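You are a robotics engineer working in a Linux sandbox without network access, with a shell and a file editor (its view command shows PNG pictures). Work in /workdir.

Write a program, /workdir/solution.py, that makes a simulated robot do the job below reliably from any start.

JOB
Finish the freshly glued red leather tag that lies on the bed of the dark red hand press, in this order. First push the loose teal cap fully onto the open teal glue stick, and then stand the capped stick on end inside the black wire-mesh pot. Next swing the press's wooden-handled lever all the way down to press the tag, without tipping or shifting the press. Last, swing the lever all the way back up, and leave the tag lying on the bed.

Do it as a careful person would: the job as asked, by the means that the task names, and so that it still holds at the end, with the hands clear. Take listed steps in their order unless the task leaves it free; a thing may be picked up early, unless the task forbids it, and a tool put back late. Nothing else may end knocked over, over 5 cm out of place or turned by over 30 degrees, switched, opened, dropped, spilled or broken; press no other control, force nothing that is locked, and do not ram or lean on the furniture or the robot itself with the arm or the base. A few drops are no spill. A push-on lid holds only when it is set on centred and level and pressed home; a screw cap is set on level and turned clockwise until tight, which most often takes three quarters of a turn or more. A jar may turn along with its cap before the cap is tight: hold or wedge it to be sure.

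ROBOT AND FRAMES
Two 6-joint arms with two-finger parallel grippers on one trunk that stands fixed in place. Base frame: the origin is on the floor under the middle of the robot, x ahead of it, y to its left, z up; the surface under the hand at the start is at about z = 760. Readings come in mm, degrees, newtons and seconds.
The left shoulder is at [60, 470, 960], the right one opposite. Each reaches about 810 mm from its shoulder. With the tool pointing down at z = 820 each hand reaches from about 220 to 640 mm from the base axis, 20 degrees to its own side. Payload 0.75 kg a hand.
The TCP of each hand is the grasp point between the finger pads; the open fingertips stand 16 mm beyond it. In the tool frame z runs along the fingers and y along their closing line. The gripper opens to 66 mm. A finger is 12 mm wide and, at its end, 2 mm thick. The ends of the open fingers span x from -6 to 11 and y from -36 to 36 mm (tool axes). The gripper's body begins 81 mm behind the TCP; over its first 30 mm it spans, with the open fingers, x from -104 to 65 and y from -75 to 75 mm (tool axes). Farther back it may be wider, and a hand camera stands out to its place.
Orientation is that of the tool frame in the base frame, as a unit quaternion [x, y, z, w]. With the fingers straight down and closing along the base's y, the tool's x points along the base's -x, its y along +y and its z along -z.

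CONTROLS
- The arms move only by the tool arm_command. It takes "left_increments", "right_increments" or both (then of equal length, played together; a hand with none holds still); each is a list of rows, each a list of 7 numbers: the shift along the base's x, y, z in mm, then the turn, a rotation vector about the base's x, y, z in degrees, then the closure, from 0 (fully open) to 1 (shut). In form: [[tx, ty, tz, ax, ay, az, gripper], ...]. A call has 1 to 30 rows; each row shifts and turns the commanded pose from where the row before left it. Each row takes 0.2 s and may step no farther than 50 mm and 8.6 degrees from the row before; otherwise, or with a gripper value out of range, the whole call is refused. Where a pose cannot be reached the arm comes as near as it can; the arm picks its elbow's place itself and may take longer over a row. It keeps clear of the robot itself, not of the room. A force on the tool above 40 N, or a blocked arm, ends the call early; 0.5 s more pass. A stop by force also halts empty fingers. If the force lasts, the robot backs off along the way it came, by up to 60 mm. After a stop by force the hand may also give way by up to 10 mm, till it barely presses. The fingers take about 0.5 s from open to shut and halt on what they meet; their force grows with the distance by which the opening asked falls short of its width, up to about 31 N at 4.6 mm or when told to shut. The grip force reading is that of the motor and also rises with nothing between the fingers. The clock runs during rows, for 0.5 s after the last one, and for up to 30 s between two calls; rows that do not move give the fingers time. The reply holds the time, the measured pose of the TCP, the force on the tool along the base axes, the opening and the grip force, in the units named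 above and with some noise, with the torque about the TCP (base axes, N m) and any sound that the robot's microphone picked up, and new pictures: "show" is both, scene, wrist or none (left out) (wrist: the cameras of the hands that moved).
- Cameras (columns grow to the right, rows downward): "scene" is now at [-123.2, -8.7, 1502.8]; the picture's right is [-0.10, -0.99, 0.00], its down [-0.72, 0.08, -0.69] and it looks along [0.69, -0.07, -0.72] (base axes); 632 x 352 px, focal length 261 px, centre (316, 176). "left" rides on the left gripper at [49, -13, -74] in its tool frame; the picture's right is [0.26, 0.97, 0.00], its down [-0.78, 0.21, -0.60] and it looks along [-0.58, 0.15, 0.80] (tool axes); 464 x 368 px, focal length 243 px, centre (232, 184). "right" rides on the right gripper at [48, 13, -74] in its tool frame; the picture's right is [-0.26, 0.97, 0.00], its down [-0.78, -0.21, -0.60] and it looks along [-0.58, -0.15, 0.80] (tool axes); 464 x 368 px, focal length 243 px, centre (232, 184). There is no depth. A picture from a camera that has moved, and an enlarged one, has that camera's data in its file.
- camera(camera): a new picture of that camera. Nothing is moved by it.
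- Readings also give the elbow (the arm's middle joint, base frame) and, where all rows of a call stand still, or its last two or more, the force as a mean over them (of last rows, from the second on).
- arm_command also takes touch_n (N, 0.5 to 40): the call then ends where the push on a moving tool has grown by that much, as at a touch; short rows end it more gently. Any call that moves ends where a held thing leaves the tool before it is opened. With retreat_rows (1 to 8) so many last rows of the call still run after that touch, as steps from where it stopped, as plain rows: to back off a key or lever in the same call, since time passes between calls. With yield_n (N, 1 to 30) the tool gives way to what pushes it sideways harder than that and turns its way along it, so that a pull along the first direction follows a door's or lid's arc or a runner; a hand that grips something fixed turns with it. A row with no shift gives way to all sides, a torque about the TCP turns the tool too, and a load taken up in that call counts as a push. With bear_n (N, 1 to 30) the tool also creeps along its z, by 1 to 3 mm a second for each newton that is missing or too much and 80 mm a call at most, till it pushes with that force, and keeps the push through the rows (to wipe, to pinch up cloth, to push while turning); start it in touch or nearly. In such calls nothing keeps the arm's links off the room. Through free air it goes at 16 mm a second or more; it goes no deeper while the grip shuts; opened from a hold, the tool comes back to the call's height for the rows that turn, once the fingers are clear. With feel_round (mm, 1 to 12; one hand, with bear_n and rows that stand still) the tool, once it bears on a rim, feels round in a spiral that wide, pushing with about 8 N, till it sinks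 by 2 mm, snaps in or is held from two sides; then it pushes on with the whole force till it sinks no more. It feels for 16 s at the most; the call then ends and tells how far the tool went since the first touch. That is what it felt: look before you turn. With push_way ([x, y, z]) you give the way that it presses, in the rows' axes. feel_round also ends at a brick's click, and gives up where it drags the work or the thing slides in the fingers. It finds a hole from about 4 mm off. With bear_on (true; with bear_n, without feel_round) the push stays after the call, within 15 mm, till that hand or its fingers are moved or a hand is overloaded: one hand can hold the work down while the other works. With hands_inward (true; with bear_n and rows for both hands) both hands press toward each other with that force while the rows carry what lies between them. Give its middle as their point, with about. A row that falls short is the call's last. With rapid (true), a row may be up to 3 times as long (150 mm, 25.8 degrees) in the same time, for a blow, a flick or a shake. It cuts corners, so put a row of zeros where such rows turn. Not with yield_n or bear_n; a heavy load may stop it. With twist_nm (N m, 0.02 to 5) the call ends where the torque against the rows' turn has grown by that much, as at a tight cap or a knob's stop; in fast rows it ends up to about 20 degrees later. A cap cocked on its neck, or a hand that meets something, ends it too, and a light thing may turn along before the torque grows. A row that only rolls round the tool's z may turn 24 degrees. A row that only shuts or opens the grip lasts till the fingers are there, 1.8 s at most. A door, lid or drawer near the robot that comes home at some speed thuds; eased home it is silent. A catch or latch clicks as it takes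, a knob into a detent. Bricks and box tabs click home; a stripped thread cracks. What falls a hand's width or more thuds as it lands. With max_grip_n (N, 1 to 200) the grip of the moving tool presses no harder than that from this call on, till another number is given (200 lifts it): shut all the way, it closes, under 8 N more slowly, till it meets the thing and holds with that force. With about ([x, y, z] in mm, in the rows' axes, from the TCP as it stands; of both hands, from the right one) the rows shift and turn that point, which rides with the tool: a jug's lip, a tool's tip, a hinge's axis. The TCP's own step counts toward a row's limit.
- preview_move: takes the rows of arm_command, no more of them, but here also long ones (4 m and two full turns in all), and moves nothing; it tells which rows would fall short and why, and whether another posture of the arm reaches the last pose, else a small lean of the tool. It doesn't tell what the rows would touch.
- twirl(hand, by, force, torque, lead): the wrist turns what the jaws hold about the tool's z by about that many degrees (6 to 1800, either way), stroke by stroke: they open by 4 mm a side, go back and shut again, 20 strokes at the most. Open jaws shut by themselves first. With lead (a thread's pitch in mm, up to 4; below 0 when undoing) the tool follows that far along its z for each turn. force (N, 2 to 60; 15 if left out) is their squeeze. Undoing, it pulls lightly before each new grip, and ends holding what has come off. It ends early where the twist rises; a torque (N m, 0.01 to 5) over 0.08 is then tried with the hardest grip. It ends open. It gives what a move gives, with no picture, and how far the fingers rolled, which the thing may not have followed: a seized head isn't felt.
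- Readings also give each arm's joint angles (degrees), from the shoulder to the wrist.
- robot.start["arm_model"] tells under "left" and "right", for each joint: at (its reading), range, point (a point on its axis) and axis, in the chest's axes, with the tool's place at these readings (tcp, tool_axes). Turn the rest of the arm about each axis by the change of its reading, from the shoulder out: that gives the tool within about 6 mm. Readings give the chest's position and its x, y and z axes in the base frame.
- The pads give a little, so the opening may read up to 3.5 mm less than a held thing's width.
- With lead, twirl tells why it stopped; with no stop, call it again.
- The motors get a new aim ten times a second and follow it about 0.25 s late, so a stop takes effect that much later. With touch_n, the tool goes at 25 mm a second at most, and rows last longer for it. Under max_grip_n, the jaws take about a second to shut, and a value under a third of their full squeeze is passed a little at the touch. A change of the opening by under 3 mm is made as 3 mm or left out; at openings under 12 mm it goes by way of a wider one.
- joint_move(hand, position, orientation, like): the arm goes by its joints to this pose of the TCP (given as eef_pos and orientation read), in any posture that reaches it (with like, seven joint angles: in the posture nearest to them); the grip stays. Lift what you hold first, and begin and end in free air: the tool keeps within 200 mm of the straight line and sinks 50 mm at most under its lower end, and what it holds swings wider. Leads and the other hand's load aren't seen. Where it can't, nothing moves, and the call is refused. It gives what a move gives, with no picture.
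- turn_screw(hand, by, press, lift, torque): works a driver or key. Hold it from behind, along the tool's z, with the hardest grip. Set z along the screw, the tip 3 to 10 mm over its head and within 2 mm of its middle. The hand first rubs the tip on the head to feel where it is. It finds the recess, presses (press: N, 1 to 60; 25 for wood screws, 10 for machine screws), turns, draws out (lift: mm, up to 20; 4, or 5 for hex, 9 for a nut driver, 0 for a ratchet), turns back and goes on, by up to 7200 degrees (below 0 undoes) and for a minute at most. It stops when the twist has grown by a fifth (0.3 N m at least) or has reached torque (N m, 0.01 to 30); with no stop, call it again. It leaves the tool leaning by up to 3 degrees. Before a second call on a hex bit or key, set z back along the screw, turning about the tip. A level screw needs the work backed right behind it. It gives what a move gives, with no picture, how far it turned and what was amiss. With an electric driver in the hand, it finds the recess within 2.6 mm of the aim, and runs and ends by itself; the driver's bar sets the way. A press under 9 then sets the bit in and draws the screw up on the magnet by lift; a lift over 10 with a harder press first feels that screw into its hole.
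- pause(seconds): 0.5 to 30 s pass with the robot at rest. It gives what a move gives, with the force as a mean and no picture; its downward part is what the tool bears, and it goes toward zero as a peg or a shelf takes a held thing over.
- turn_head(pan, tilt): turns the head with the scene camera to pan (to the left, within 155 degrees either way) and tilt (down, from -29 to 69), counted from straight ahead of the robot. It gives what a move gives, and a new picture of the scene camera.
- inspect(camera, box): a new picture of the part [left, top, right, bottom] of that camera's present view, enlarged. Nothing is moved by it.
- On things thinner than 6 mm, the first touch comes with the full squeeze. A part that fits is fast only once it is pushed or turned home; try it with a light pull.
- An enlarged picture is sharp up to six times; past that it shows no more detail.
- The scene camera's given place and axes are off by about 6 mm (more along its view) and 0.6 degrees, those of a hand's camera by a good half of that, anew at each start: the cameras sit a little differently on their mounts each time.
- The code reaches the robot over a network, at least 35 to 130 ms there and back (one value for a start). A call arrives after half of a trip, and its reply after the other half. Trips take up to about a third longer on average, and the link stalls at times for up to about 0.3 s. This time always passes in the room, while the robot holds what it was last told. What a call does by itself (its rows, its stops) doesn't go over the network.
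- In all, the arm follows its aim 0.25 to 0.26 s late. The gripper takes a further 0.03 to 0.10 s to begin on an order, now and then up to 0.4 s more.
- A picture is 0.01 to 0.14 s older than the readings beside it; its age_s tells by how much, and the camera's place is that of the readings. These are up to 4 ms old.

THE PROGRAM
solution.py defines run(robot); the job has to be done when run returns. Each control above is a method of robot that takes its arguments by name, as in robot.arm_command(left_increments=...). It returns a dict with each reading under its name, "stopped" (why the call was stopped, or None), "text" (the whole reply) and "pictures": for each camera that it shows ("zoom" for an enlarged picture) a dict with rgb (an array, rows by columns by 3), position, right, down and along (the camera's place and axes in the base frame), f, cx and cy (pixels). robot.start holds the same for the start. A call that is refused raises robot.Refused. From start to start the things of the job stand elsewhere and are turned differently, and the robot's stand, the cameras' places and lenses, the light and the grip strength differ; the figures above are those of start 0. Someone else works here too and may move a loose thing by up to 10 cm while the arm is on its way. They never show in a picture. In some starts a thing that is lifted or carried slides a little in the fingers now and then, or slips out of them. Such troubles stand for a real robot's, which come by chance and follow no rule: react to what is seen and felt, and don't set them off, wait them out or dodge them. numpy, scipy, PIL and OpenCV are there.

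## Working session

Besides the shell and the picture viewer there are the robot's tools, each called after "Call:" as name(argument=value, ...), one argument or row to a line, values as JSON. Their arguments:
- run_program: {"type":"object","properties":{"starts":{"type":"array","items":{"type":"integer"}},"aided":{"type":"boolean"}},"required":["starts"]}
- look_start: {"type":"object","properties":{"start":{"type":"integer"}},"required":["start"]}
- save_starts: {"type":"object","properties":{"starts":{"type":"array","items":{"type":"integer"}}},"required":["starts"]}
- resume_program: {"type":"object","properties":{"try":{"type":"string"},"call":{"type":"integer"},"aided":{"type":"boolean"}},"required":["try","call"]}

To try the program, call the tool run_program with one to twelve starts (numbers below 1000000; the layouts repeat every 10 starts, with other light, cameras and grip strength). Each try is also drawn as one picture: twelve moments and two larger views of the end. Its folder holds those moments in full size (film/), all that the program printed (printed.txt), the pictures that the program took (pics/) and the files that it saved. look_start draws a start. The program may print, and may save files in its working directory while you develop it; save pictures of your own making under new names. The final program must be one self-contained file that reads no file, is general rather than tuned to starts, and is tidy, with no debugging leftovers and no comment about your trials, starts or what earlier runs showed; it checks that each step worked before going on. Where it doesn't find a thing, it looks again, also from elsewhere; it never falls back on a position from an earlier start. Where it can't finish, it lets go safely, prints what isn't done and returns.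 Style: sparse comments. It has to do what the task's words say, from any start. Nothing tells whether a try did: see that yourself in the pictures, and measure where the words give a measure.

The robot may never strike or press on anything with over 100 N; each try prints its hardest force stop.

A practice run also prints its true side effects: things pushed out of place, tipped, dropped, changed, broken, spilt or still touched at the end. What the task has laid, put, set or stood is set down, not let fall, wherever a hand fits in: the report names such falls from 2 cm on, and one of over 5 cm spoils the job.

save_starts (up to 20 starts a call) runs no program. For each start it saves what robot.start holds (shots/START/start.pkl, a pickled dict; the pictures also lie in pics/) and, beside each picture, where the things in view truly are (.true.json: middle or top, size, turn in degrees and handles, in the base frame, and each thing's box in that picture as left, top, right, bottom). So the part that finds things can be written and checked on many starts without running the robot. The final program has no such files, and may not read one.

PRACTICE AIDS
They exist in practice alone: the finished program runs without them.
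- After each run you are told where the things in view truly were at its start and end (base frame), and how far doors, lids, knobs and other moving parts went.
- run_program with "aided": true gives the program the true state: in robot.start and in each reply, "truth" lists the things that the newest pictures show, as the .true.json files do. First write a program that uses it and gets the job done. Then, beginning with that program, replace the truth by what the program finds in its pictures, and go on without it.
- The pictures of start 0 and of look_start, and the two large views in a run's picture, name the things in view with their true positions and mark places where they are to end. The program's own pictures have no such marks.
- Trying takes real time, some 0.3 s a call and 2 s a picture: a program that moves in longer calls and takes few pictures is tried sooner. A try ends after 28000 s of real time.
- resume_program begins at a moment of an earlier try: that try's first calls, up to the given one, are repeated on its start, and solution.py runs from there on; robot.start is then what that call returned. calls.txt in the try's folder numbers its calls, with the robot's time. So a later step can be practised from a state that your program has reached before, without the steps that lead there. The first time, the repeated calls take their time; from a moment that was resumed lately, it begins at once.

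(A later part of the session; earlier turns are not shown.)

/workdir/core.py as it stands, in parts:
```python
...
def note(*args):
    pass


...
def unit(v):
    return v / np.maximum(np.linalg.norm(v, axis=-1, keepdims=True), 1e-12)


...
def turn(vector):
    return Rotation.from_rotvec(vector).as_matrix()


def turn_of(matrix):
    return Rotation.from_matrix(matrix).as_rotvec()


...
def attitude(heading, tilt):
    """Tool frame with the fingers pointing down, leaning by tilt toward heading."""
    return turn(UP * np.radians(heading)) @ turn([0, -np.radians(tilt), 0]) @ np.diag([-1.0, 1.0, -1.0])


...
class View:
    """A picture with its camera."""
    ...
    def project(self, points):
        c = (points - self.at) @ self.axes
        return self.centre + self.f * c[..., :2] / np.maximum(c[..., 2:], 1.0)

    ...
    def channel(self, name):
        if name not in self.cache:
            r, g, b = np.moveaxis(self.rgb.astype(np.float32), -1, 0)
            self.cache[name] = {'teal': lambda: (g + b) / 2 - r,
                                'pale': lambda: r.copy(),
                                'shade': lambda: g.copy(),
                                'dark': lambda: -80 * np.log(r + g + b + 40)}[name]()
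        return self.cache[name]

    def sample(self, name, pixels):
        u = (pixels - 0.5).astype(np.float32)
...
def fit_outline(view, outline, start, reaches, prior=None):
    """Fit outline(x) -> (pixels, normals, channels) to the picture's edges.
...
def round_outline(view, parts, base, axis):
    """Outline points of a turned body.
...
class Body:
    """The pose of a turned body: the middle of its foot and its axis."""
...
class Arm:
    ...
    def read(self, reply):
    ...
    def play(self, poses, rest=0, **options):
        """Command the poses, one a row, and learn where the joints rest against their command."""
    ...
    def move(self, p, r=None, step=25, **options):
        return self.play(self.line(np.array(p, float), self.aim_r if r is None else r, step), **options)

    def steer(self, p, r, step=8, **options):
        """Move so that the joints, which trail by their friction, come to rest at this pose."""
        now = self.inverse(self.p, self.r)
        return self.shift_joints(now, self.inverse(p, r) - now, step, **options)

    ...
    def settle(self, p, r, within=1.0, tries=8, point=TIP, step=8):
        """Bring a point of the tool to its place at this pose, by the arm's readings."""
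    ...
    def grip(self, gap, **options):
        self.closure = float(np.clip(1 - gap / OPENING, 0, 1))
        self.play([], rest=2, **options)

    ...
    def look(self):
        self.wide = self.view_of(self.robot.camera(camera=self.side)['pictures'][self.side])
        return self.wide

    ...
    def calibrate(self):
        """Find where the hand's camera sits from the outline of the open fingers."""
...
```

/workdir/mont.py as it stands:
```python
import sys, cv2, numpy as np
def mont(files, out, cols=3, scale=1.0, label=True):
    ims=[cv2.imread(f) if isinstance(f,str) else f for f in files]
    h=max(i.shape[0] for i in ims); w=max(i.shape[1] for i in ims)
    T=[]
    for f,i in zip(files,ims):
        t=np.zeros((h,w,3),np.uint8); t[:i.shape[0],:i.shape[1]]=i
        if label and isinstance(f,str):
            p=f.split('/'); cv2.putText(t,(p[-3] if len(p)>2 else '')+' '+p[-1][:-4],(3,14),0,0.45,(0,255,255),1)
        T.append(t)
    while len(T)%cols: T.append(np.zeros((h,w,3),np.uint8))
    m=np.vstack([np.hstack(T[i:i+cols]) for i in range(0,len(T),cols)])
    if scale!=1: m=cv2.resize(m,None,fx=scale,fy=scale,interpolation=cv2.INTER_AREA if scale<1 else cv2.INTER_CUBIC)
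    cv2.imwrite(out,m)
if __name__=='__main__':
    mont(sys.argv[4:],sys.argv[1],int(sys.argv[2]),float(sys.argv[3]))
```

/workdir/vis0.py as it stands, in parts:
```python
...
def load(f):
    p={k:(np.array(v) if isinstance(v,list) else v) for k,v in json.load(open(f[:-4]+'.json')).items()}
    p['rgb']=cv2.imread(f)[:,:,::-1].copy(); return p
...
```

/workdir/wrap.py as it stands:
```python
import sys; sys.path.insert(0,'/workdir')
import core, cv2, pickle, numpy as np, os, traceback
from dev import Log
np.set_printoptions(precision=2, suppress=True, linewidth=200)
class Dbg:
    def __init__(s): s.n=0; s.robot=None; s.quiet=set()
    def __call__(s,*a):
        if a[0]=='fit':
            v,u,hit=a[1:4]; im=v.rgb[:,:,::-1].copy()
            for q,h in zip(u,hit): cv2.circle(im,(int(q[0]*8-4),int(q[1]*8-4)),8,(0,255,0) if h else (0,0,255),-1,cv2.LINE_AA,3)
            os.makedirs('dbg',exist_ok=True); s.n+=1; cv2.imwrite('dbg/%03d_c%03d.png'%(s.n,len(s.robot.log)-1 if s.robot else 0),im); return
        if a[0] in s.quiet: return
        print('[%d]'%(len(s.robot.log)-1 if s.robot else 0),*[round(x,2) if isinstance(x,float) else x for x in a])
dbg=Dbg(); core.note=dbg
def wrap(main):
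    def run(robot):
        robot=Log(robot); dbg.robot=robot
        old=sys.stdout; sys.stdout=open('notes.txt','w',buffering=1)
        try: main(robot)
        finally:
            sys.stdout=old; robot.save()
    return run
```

View /workdir/v/a.png

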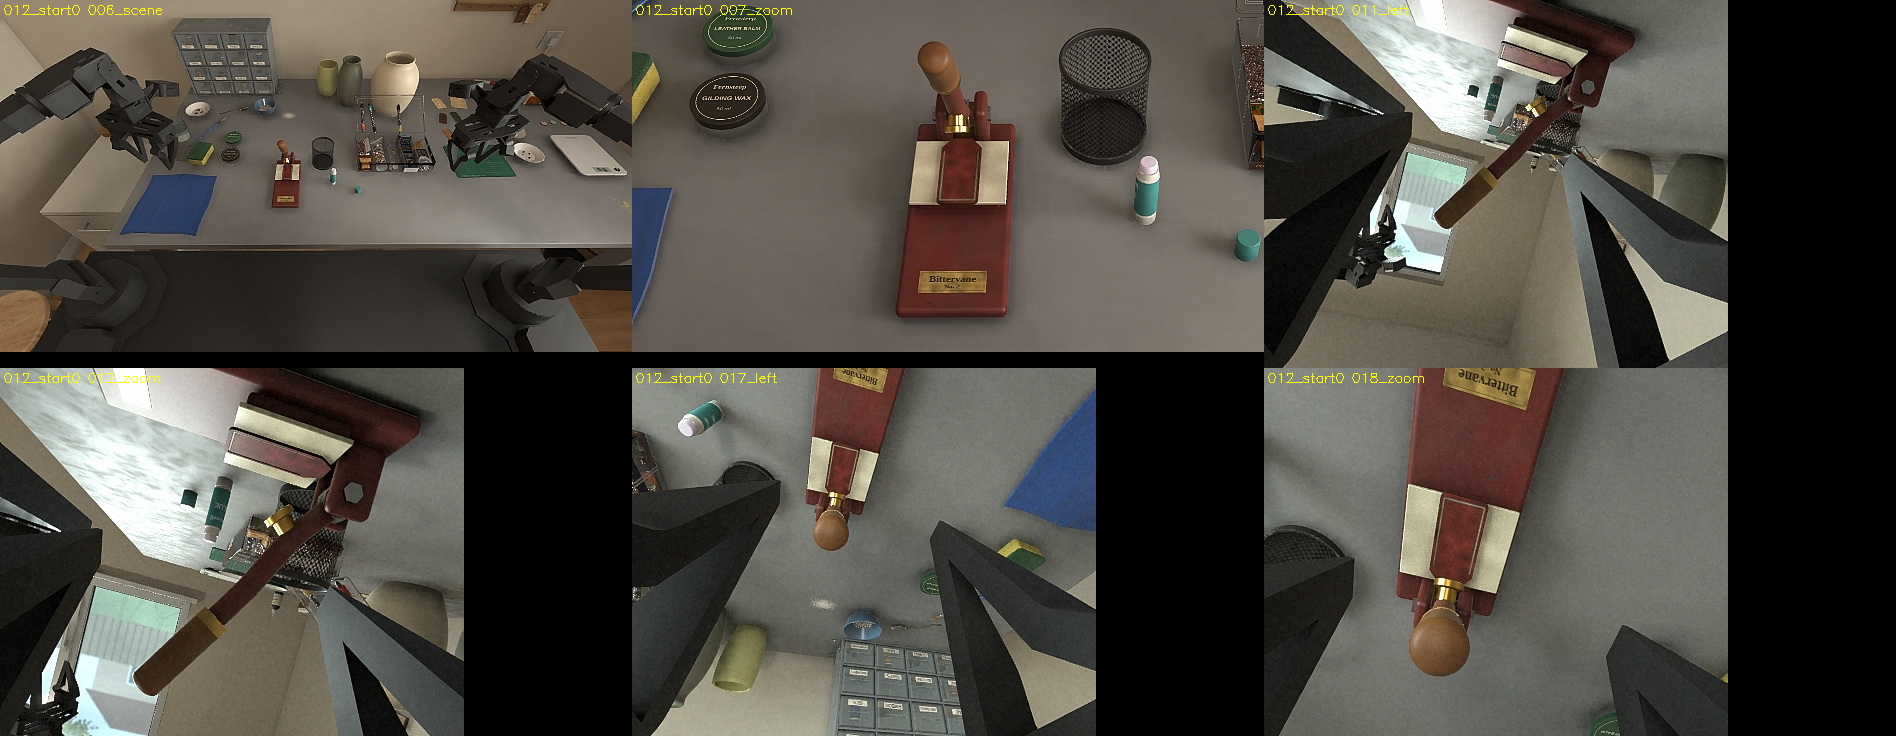

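```bash
cd /workdir && cat > press.py <<'EOF'
from core import *
import core
PIVOT = np.array([0.0, 0.0, 50.0])
LEVER_UP, LEVER_DOWN = 48.0, -1.0
GRIP = (165.0, 26.5)

class Press:
    """The press's frame (on the table under the pivot, x from the handle to the pivot) and its lever's rise."""
    def __init__(self, origin, axes, rise, score=0.0):
        self.origin, self.axes, self.rise, self.score = np.array(origin, float), axes, rise, score

    def point(self, local):
        return self.origin + np.asarray(local, float) @ self.axes.T

    def on_lever(self, out, up, rise=None):
        return self.point(PIVOT + turn([0, np.radians(self.rise if rise is None else rise), 0]) @ [-out, 0, up])

    def moved(self, x):
        middle = np.array([-60, 0, 40.0])
        axes = self.axes @ turn(x[3:6] / 100)
        return Press(self.point(middle + x[:3]) - axes @ middle, axes, self.rise + x[6] / 3)

    def handle(self):
        base = self.on_lever(133, 22)
        return Body(base, self.on_lever(193, 30) - base)

def straight_outline(view, lines, origin, axes):
    pixels, normals, names = [], [], []
    for start, end, outward, count, name in lines:
        points = origin + np.linspace(start, end, count) @ axes.T
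        u = view.project(points)
        normal = unit(u[-1] - u[0])[::-1] * [1, -1]
        normal *= np.sign(normal @ (view.project(points[0] + axes @ outward) - u[0]))
        pixels.append(u)
        normals.append(np.tile(normal, (count, 1)))
        names += [name] * count
    return np.vstack(pixels), np.vstack(normals), np.array(names)
EOF
python3 - <<'EOF'
import sys; sys.path.insert(0,'/workdir')
import cv2
for n in ('018_zoom','012_zoom','007_zoom'):
    im=cv2.imread(f'/workdir/runs/012_start0/pics/{n}.png'); cv2.imwrite(f'/workdir/v/{n}.png',cv2.resize(im,None,fx=2.5,fy=2.5,interpolation=cv2.INTER_CUBIC))
EOF
cat lev0.py
```

```text
from vis0 import *
def cor(p,x):
    q=dict(p); R=rm(x[3:6]/100)
    for k in ('right','down','along'): q[k]=R@p[k]
    q['position']=p['position']+x[:3]; return q
p=load('runs/012_start0/pics/012_zoom.png'); p2=load('runs/012_start0/pics/018_zoom.png')
def res(x):
    yb,bx0,bx1,by,bz=x[12:]
    X=np.array([[460,118,792],[460,82,792],[536,100,792],[550,yb,810],[470,-64,834],[470,-64,760],[430,-150,781],[bx0,100+by,bz],[bx1,100+by,bz],[bx0,100-by,bz]])
    U=np.array([[461,121],[452,168],[661,200],[707,250],[421,345],[452,221],[376,276],[481,75],[707,149],[447,189]])/2
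    X2=np.array([[460,118,792],[460,82,792],[bx0,100+by,bz],[bx1,100+by,bz],[bx0,100-by,bz],[bx1,100-by,bz],[550,yb,810],[550,200-yb,810]])
    U2=(np.array([[1377,271],[1284,249],[1440,290],[1394,450],[1217,234],[1200,406],[1349,491],[1224,473]])-[928,0])/2
    return np.r_[(proj(cor(p,x[:6]),X)-U).ravel(),(proj(cor(p2,x[6:12]),X2)-U2).ravel(),x[:12]*.03]
r=least_squares(res,np.r_[np.zeros(12),124,460,532,44,790]); print(r.x,r.fun.round(1))
q=cor(p,r.x[:6])
for n,u in dict(f1=(412,479),f2=(453,520),w1=(392,496),w2=(436,540),e1=(270,604),e2=(314,652),tip=(277,642),die=(555,293),die2=(580,277),die3=(529,310),a1=(560,338),a2=(590,360),b1=(640,277),b2=(660,305)).items():
    d=ray(q,np.array(u)/2); X=q['position']+d*(100-q['position'][1])/d[1]; rel=X-[550,100,810]
    print(n,X,'lever frame (out,up)',(np.array([[-np.cos(.8378),0,np.sin(.8378)],[np.sin(.8378),0,np.cos(.8378)]])@rel))
for n,u in dict(c1=(216,72),c2=(838,100)).items():
    for z in (772,776,780):
        d=ray(q,np.array(u)/2); print(n,q['position']+d*(z-q['position'][2])/d[2])
q2=cor(p2,r.x[6:12]); print(q2['position'], q2['f'])
for u in ((1287,35),(1453,84),(1470,6)):
    d=ray(q2,(np.array(u)-[928,0])/2); print(q2['position']+d*(777-q2['position'][2])/d[2])
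```

View /workdir/v/018_zoom.png

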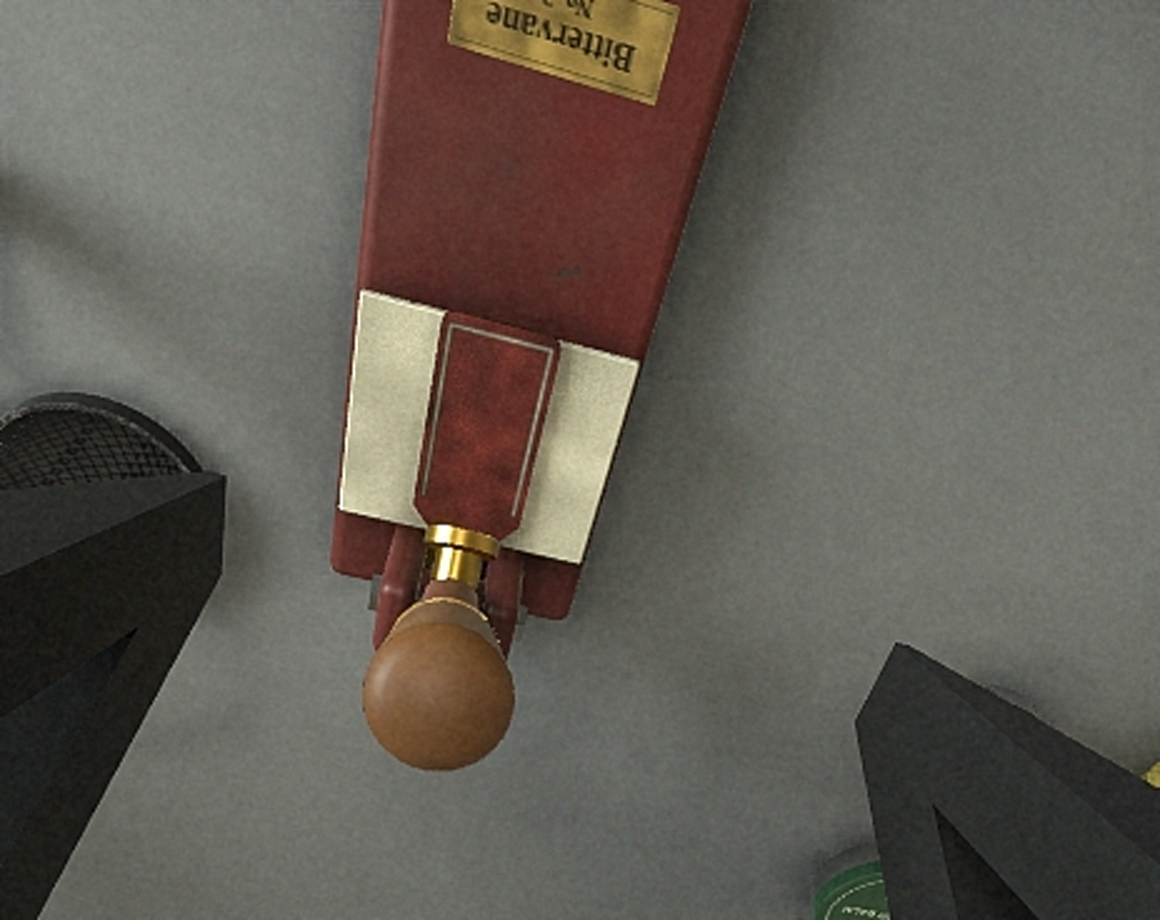

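View /workdir/v/012_zoom.png

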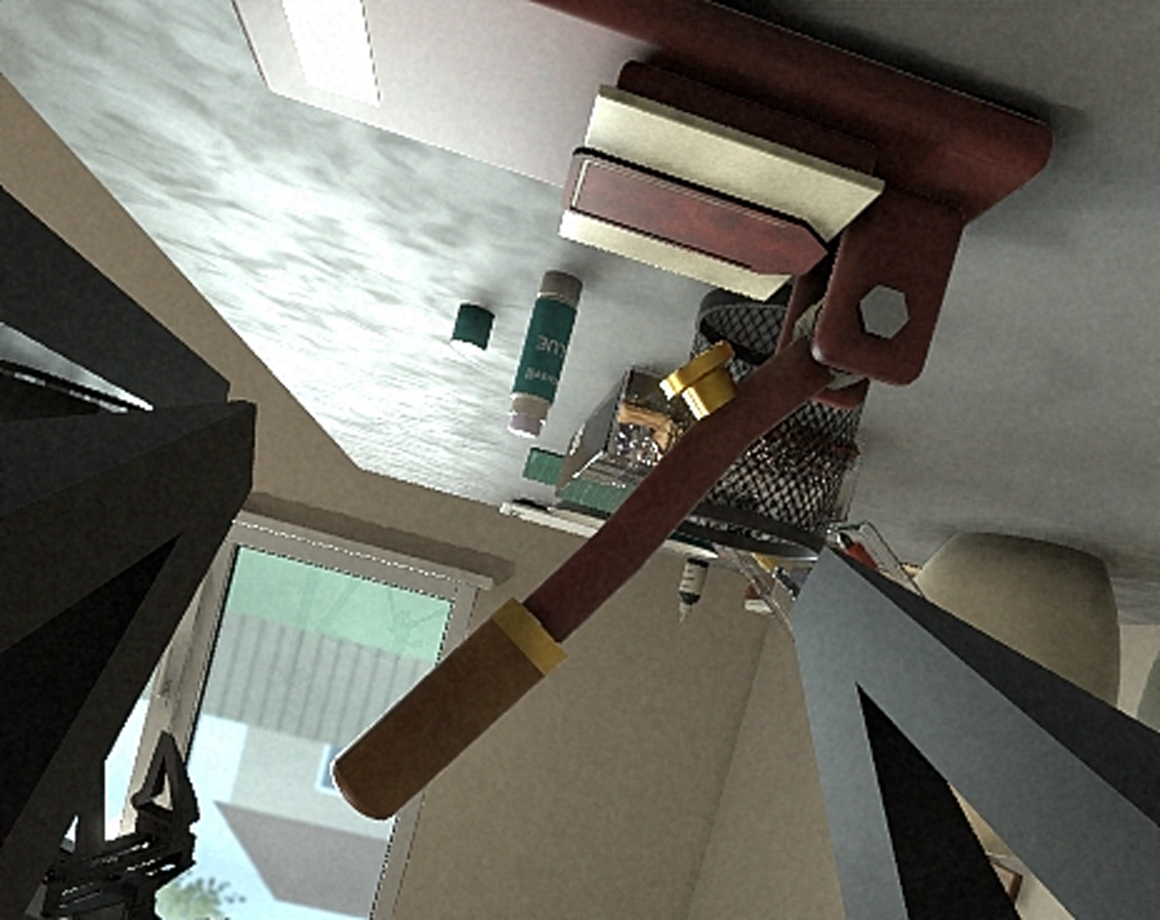

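```bash
cd /workdir && python3 - <<'EOF'
import re
s=open('core.py').read()
s=s.replace("""                                'shade': lambda: g.copy(),
""","""                                'shade': lambda: g.copy(),
                                'light': lambda: g.copy(),
                                'red': lambda: r - g,
                                'wood': lambda: g - b,
""")
open('core.py','w').write(s)
EOF
cat >> press.py <<'EOF'

def both(start, end, outward, count, name):
    mirror = np.array([1, -1, 1])
    return [(np.array(start, float) * k, np.array(end, float) * k, np.array(outward, float) * k, count, name) for k in (1, mirror)]

def press_lines(d=(-88.4,-16,43,46,12,-175,-153,29,16)):
    b0,b1,by,sy,sz,p0,p1,py,pz=d
    return (both((b0+3, by, 30), (b1-3, by, 30), (0, 1, 0), 12, 'light') + both((b0, 22, 30), (b0, by-3, 30), (-1, 0, 0), 6, 'light')
      + both((b1, 27, 30), (b1, by-3, 30), (1, 0, 0), 5, 'light')
      + both((-180, sy, sz), (-105, sy, sz), (0, 1, 0), 12, 'red')
      + both((p0+2, py, pz), (p1-2, py, pz), (0, 1, 0), 4, 'wood') + both((p0, 3, pz), (p0, py-3, pz), (-1, 0, 0), 4, 'wood') + both((p1, 3, pz), (p1, py-3, pz), (1, 0, 0), 4, 'wood'))
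HANDLE=[('end',11.5,62,0.9,20,'wood',30),('side',11.7,10,55,16,'wood',30)]
def fit_press(view, guess, reaches, lines=None, handle=HANDLE, hold=(0.02,0.02,0.02,0.05,0.05,0.05,0.3)):
    lines=lines or press_lines()
    def outline(x):
        press=guess.moved(x); a=straight_outline(view,lines,press.origin,press.axes)
        if not handle: return a
        h=press.handle(); b=round_outline(view,handle,h.base,h.axis)
        return [np.concatenate(k) for k in zip(a,b)]
    x,hit=fit_outline(view,outline,np.zeros(7),reaches,lambda x:x*hold)
    press=guess.moved(x); press.score=float(hit.mean())
    core.note('fit',view,outline(x)[0],hit)
    return press
EOF
cat > /tmp/t.py <<'EOF'
import sys; sys.path.insert(0,'/workdir')
from wrap import *; from press import *; from vis0 import load
import os; os.chdir('/workdir/v'); os.system('rm -rf dbg')
for n in ('007_zoom','017_left','018_zoom'):
    v=View(load(f'/workdir/runs/012_start0/pics/{n}.png'))
    p=fit_press(v,Press([550,100,760],np.eye(3),48),(30,20,10,5,3,2))
    print(p.origin,np.degrees(turn_of(p.axes)),p.rise,p.score,p.on_lever(*GRIP))
EOF
python3 /tmp/t.py && python3 mont.py v/a.png 3 1 v/dbg/*.png
```

```text
[553.07 104.1  746.54] [-0.21  0.24  0.14] 48.880699158986374 0.8307692307692308 [465.33 104.57 938.63]
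[564.39  82.05 767.54] [-1.71 -5.56 -0.14] 52.39534913776648 0.7692307692307693 [466.02  88.03 955.69]
[561.99  81.25 769.15] [-1.88 -3.89 -0.36] 50.62939518137756 0.6846153846153846 [464.82  88.11 957.24]
```

View /workdir/v/a.png

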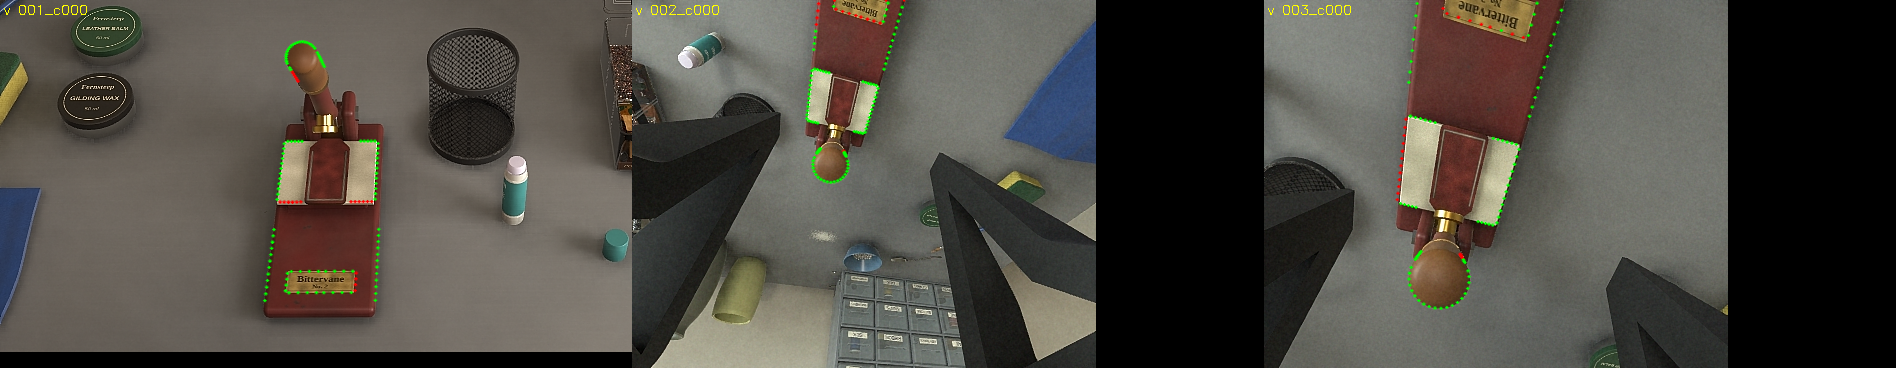

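```bash
cd /workdir && cat > solution.py <<'EOF'
import sys; sys.path.insert(0,'/workdir')
from wrap import *
from core import *
from press import *
dbg.quiet={'settle'}
def main(robot):
    T={t['name']:t for t in robot.start['truth']}
    L,R=Arm(robot,'left'),Arm(robot,'right')
    R.move([260,-330,1100],attitude(20,0))
    L.calibrate()
    robot.turn_head(pan=0,tilt=50)
    press=Press(np.array(T['press lever']['pivot'])-PIVOT,np.eye(3),48)
    def tr():
        t={t['name']:t for t in robot.camera(camera='scene')['truth']}
        return t['press lever']['now'],t['embossing press']['centre'],t['embossing press']['yaw'],t['embossing press']['tilt'],t.get('red leather blank',{}).get('centre')
    def pose(rise,back=0):
        r=press.axes@attitude(0,15+48-rise)
        return press.on_lever(*GRIP,rise)-r@[3.6,0,8+back],r
    L.move(*pose(48,90),rest=2)
    for back in (45,0):
        press=fit_press(L.look(),press,(30,20,10,5,3,2)); note(press.origin,np.degrees(turn_of(press.axes)),press.rise,press.score)
        L.settle(*pose(48,back),1.5,4)
    press=fit_press(L.look(),press,(10,5,3,2),handle=None); note(press.origin,np.degrees(turn_of(press.axes)),press.rise,press.score)
    L.grip(0,max_grip_n=15); L.play([],rest=4); note('grip',L.gap,L.force,tr())
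    p0,r0=L.aim_p,L.aim_r; pv=press.point(PIVOT); ax=press.axes[:,1]
    def arc(a):
        t=turn(-ax*np.radians(a)); return pv+t@(p0-pv),t@r0
    def meas():
        d=L.p+L.r@[3.6,0,8]-pv; d=press.axes.T@d
        return np.array([np.degrees(np.arctan2(d[2],-d[0])-np.arctan2(GRIP[1],GRIP[0])),np.hypot(d[0],d[2]),d[1]])
    a=0
    for b in (6,12,20,30,40,46,50,54,58,54,48,42,30,20,10,4,0,-3,-6):
        L.play([arc(x) for x in np.linspace(a,b,int(abs(b-a)/2)+2)[1:]],rest=2); a=b
        L.look()
        note(a,meas(),L.gap,L.force,tr(),L.reply.get('heard'),L.reply['stopped'])
    L.grip(66); note(tr())
    L.steer(L.p-70*L.r[:,2],L.r); note(tr())
run=wrap(main)
EOF
```

```text
(no output)
```

Call:
run_program(
  starts=[0],
  aided=true,
)

```text
start 0: the program crashed; ended at 6 s after 5 calls; force stops 0; side effects: none; picture: runs/013_start0/film.png
truly, at the start (base frame, mm): glue stick middle [470.0, -64.0, 797.0], turned 147.0 degrees; tool pot middle [571.0, -29.0, 809.0], turned 40.0 degrees; press lever middle [491.0, 100.0, 902.0], turned to -48.0 degrees (shut -48.0, open 1.0); glue cap middle [430.0, -150.0, 770.0], turned -90.0 degrees; red leather blank middle [498.0, 100.0, 791.0], turned -90.0 degrees; embossing press middle [467.0, 100.0, 792.0], turned -90.0 degrees; torn envelope middle [547.0, -190.0, 782.0], turned -90.0 degrees
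truly, at the end (base frame, mm): glue stick middle [470.0, -64.0, 797.0], turned 147.0 degrees; tool pot middle [571.0, -29.0, 809.0], turned 40.0 degrees; press lever middle [491.0, 100.0, 902.0], turned to -48.0 degrees (shut -48.0, open 1.0); red leather blank middle [498.0, 100.0, 791.0], turned -90.0 degrees; embossing press middle [467.0, 100.0, 792.0], turned -90.0 degrees; glue cap middle [430.0, -150.0, 770.0], turned -90.0 degrees; gilding wax lid middle [600.0, 330.0, 778.0], turned -90.0 degrees; gilding wax tin middle [600.0, 330.0, 770.0], turned -90.0 degrees; torn envelope middle [547.0, -190.0, 782.0], turned -90.0 degrees; purple gem jar middle [542.0, -247.0, 782.0], turned -90.0 degrees; leather balm lid middle [700.0, 340.0, 778.0], turned -90.0 degrees; gold star snap box middle [557.0, -355.0, 773.0], turned -91.0 degrees; seed bead bag middle [634.0, -188.0, 788.0], turned -90.0 degrees; leather balm tin middle [700.0, 340.0, 770.0], turned -90.0 degrees; leaf charm packet middle [625.0, -189.0, 768.0], turned -90.0 degrees
truly, parts that move: press lever turns from -48 (shut) to 1 (open) degrees: -48 at the start, -48 to -48 on the way, -48 at the end
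Traceback (most recent call last):
  File "/workdir/wrap.py", line 19, in run
    try: main(robot)
         ~~~~^^^^^^^
  File "solution.py", line 21, in main
    press=fit_press(L.look(),press,(30,20,10,5,3,2)); note(press.origin,np.degrees(turn_of(press.axes)),press.rise,press.score)
                                                      ~~~~^^^^^^^^^^^^^^^^^^^^^^^^^^^^^^^^^^^^^^^^^^^^^^^^^^^^^^^^^^^^^^^^^^^^^
  File "/workdir/wrap.py", line 8, in __call__
    if a[0]=='fit':
       ^^^^^^^^^^^
ValueError: The truth value of an array with more than one element is ambiguous. Use a.any() or a.all()
```

```bash
cd /workdir && python3 - <<'EOF'
s=open('wrap.py').read()
s=s.replace("        if a[0]=='fit':","        if not isinstance(a[0],str): a=('',)+a\n        if a[0]=='fit':")
open('wrap.py','w').write(s)
EOF
```

```text
(no output)
```

Call:
run_program(
  starts=[0],
  aided=true,
)

```text
start 0: the program ran to its end; ended at 59 s after 76 calls; force stops 0; side effects: none; picture: runs/014_start0/film.png
truly, at the start (base frame, mm): glue stick middle [470.0, -64.0, 797.0], turned 147.0 degrees; tool pot middle [571.0, -29.0, 809.0], turned 40.0 degrees; press lever middle [491.0, 100.0, 902.0], turned to -48.0 degrees (shut -48.0, open 1.0); glue cap middle [430.0, -150.0, 770.0], turned -90.0 degrees; red leather blank middle [498.0, 100.0, 791.0], turned -90.0 degrees; embossing press middle [467.0, 100.0, 792.0], turned -90.0 degrees; torn envelope middle [547.0, -190.0, 782.0], turned -90.0 degrees
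truly, at the end (base frame, mm): glue stick middle [470.0, -64.0, 797.0], turned 147.0 degrees; tool pot middle [571.0, -29.0, 809.0], turned 40.0 degrees; press lever middle [490.0, 95.0, 902.0], turned to -48.0 degrees (shut -48.0, open 1.0); red leather blank middle [498.0, 96.0, 791.0], turned -87.0 degrees; embossing press middle [467.0, 94.0, 792.0], turned -87.0 degrees; glue cap middle [430.0, -150.0, 770.0], turned -90.0 degrees; gilding wax lid middle [600.0, 330.0, 778.0], turned -90.0 degrees; gilding wax tin middle [600.0, 330.0, 770.0], turned -90.0 degrees; torn envelope middle [547.0, -190.0, 782.0], turned -90.0 degrees; leather balm lid middle [700.0, 340.0, 778.0], turned -90.0 degrees; seed bead bag middle [634.0, -188.0, 788.0], turned -90.0 degrees; leaf charm packet middle [625.0, -189.0, 768.0], turned -90.0 degrees; leather balm tin middle [700.0, 340.0, 770.0], turned -90.0 degrees; eyelet pot lid middle [549.0, -411.0, 788.0], turned -90.0 degrees; purple gem jar middle [542.0, -247.0, 782.0], turned -90.0 degrees; red eyelet setter middle [724.0, -192.0, 842.0], turned -90.0 degrees
truly, parts that move: press lever turns from -48 (shut) to 1 (open) degrees: -48 at the start, -48 to -25.6 on the way, -48 at the end
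```

```bash
cd /workdir && cat runs/014_start0/notes.txt
```

```text
[2] mount [ 1.37  1.03 -0.13 -0.51 -1.02 -0.62] 1.0
[5]  [568.25  86.6  768.89] [-1.44 -8.55  0.52] 55.04 0.51
[9]  [563.88  82.88 769.57] [-1.77 -7.43 -0.36] 53.74 0.48
[12]  [561.6   83.55 768.58] [-2.63 -6.91 -0.71] 53.74 0.41
[15] grip 23.0 [-10.31  13.09   0.09] (-48.0, [467.0, 100.0, 792.0], -90.0, 0, [498.0, 100.0, 791.0])
[18]  6 [ 44.75 165.97  -4.38] 21.8 [ 5.9  -9.14  8.42] (-43.9, [467.0, 100.0, 792.0], -90.0, 0, [498.0, 100.0, 791.0]) None None
[21]  12 [ 38.61 167.92  -5.73] 21.8 [ 3.75 -9.29  8.29] (-38.2, [467.0, 100.0, 792.0], -90.0, 0, [498.0, 100.0, 791.0]) None None
[24]  20 [ 31.48 169.62  -6.71] 21.8 [ 1.47 -8.07  6.33] (-31.8, [467.0, 100.0, 792.0], -90.0, 0, [498.0, 100.0, 791.0]) None None
[27]  30 [ 24.28 170.98  -7.36] 21.6 [-2.17  0.47  9.72] (-25.6, [467.0, 100.0, 792.0], -90.0, 0, [498.0, 100.0, 791.0]) None None
[28] stopped stopped in row 6 (left hand): the held thing left the tool; the commanded pose is now the measured one
[30]  40 [ 13.65 166.36  -4.37] 0.0 [-0.3  3.3 -0.5] (-48.0, [467.0, 100.0, 792.0], -90.0, 0, [498.0, 100.0, 791.0]) None stopped in row 6 (left hand): the held thing left the tool; the commanded pose is now the measured one
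[33]  46 [  6.81 164.45  -7.47] 0.0 [-1.1   6.58  5.05] (-48.0, [467.0, 100.0, 792.0], -90.0, 0, [498.0, 100.0, 791.0]) None None
[36]  50 [  2.37 164.58  -6.02] 0.0 [-2.97 10.9   6.21] (-48.0, [467.0, 100.0, 792.0], -90.0, 0, [498.0, 100.0, 791.0]) None None
[39]  54 [ -1.43 164.08  -6.77] 0.0 [-2.37 10.35  6.92] (-48.0, [467.0, 100.0, 792.0], -90.0, 0, [498.0, 100.0, 791.0]) None None
[42]  58 [ -3.36 164.06  -7.1 ] 0.0 [-3.3  8.6  7.4] (-48.0, [467.0, 100.0, 792.0], -90.0, 0, [498.0, 100.0, 791.0]) None None
[45]  54 [ -4.13 166.79  -6.2 ] 0.0 [  3.12 -11.   -11.42] (-48.0, [467.0, 100.0, 792.0], -90.0, 0, [498.0, 100.0, 791.0]) None None
[48]  48 [  1.72 165.58  -6.4 ] 0.0 [  3.53 -12.04  -9.83] (-48.0, [467.0, 100.0, 792.0], -90.0, 0, [498.0, 100.0, 791.0]) None None
[51]  42 [  7.05 166.11  -5.04] 0.0 [ 0.29 -3.83 -8.28] (-48.0, [467.0, 100.0, 792.0], -90.0, 0, [498.0, 100.0, 791.0]) None None
[54]  30 [ 18.15 164.17  -4.34] 0.0 [-1.5   0.44 -7.67] (-48.0, [467.0, 100.0, 792.0], -90.0, 0, [498.0, 100.0, 791.0]) None None
[57]  20 [ 27.4  162.25  -5.51] 0.0 [-0.55  0.39 -8.16] (-48.0, [467.0, 100.0, 792.0], -90.0, 0, [498.0, 100.0, 791.0]) None None
[60]  10 [ 40.76 170.01  -8.65] 0.0 [-8.67  9.86 -4.2 ] (-48.0, [467.0, 100.0, 792.0], -90.0, 0, [498.0, 100.0, 791.0]) None None
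[63]  4 [ 42.64 173.66 -13.54] 0.0 [-24.83  19.48  -7.73] (-48.0, [468.0, 96.0, 795.0], -88.0, 2, [498.0, 97.0, 793.0]) None None
[66]  0 [ 46.92 172.   -13.96] 0.0 [-26.14  20.75  -8.65] (-48.0, [470.0, 95.0, 800.0], -87.0, 5, [500.0, 96.0, 797.0]) None None
[69]  -3 [ 49.95 172.09 -15.33] 0.0 [-23.97  16.99  -6.57] (-48.0, [471.0, 94.0, 804.0], -87.0, 7, [502.0, 96.0, 799.0]) None None
[72]  -6 [ 52.93 172.35 -15.38] 0.0 [-28.01  20.09  -9.21] (-48.0, [473.0, 94.0, 808.0], -87.0, 9, [503.0, 96.0, 802.0]) None None
[74]  (-48.0, [467.0, 94.0, 792.0], -87.0, 0, [498.0, 96.0, 791.0])
[76]  (-48.0, [467.0, 94.0, 792.0], -87.0, 0, [498.0, 96.0, 791.0])
```

```bash
cd /workdir && ls runs/014_start0/pics | grep png | head -30 | tr '\n' ' '; python3 mont.py v/a.png 4 1 runs/014_start0/dbg/*.png runs/014_start0/pics/{017,020,023,026,029}_left.png
```

```text
000_left.png 000_right.png 000_scene.png 002_left.png 003_scene.png 005_left.png 010_left.png 013_left.png 017_scene.png 019_left.png 020_scene.png 022_left.png 023_scene.png 025_left.png 026_scene.png 028_left.png 029_scene.png 031_left.png 032_scene.png 034_left.png 035_scene.png 037_left.png 038_scene.png 040_left.png 041_scene.png 043_left.png 044_scene.png 046_left.png 047_scene.png 049_left.png [ WARN:0@0.019] global loadsave.cpp:275 findDecoder imread_('runs/014_start0/pics/017_left.png'): can't open/read file: check file path/integrity
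[ WARN:0@0.019] global loadsave.cpp:275 findDecoder imread_('runs/014_start0/pics/020_left.png'): can't open/read file: check file path/integrity
[ WARN:0@0.019] global loadsave.cpp:275 findDecoder imread_('runs/014_start0/pics/023_left.png'): can't open/read file: check file path/integrity
[ WARN:0@0.019] global loadsave.cpp:275 findDecoder imread_('runs/014_start0/pics/026_left.png'): can't open/read file: check file path/integrity
[ WARN:0@0.019] global loadsave.cpp:275 findDecoder imread_('runs/014_start0/pics/029_left.png'): can't open/read file: check file path/integrity
Traceback (most recent call last):
  File "/workdir/mont.py", line 16, in <module>
    mont(sys.argv[4:],sys.argv[1],int(sys.argv[2]),float(sys.argv[3]))
    ~~~~^^^^^^^^^^^^^^^^^^^^^^^^^^^^^^^^^^^^^^^^^^^^^^^^^^^^^^^^^^^^^^
  File "/workdir/mont.py", line 4, in mont
    h=max(i.shape[0] for i in ims); w=max(i.shape[1] for i in ims)
  File "/workdir/mont.py", line 4, in <genexpr>
    h=max(i.shape[0] for i in ims); w=max(i.shape[1] for i in ims)
          ^^^^^^^
AttributeError: 'NoneType' object has no attribute 'shape'
```

View /workdir/v/a.png

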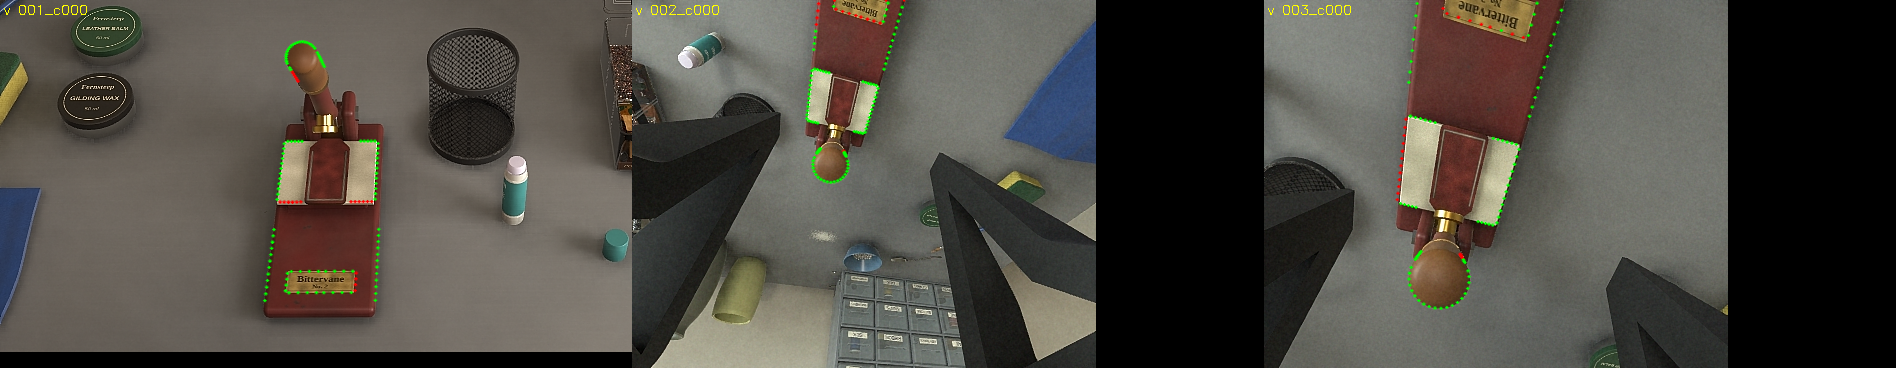

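```bash
cd /workdir && python3 mont.py v/a.png 4 1 runs/014_start0/dbg/*.png runs/014_start0/pics/{019,022,025,028,031}_left.png
```

```text
(no output)
```

View /workdir/v/a.png

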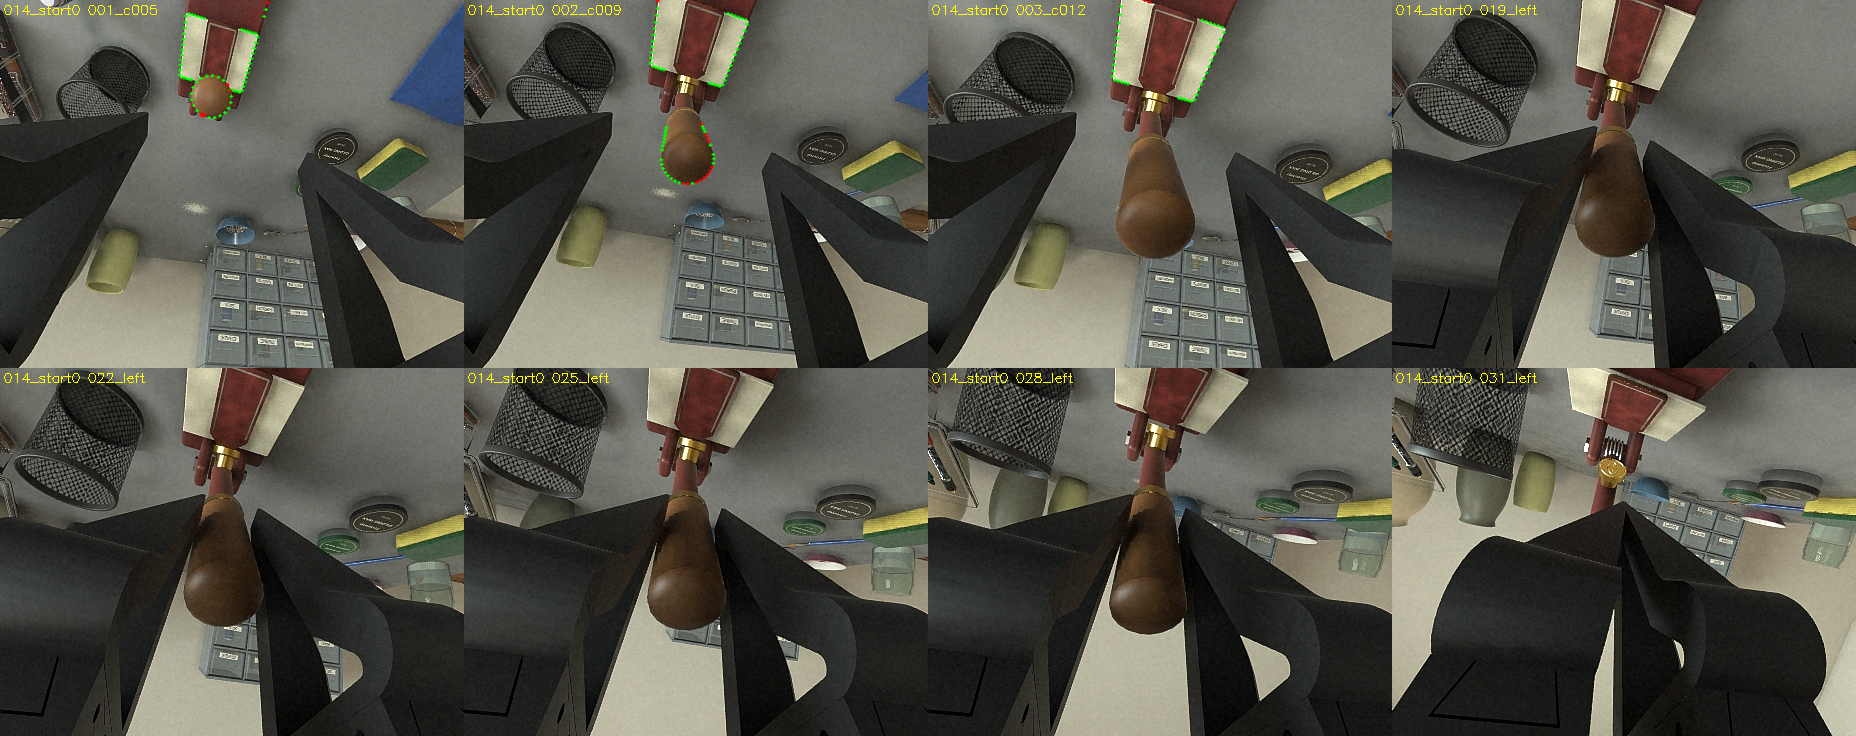

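```bash
cd /workdir && python3 - <<'EOF'
import cv2,numpy as np
a=cv2.imread('runs/012_start0/pics/007_zoom.png')[20:340,240:420]; a=cv2.resize(a,None,fx=3,fy=3,interpolation=cv2.INTER_CUBIC)
b=cv2.imread('runs/014_start0/pics/013_left.png')[0:320,150:330]; b=cv2.resize(b,None,fx=3,fy=3,interpolation=cv2.INTER_CUBIC)
import glob
f=sorted(glob.glob('runs/014_start0/pics/04*_left.png'))[0]; print(f)
c=cv2.imread(f)[0:160,140:320]; c=cv2.resize(c,None,fx=4,fy=4,interpolation=cv2.INTER_CUBIC); c=np.vstack([c,np.zeros((320,720,3),np.uint8)])
cv2.imwrite('v/a.png',np.hstack([a,b,c]))
EOF
```

```text
runs/014_start0/pics/040_left.png
```

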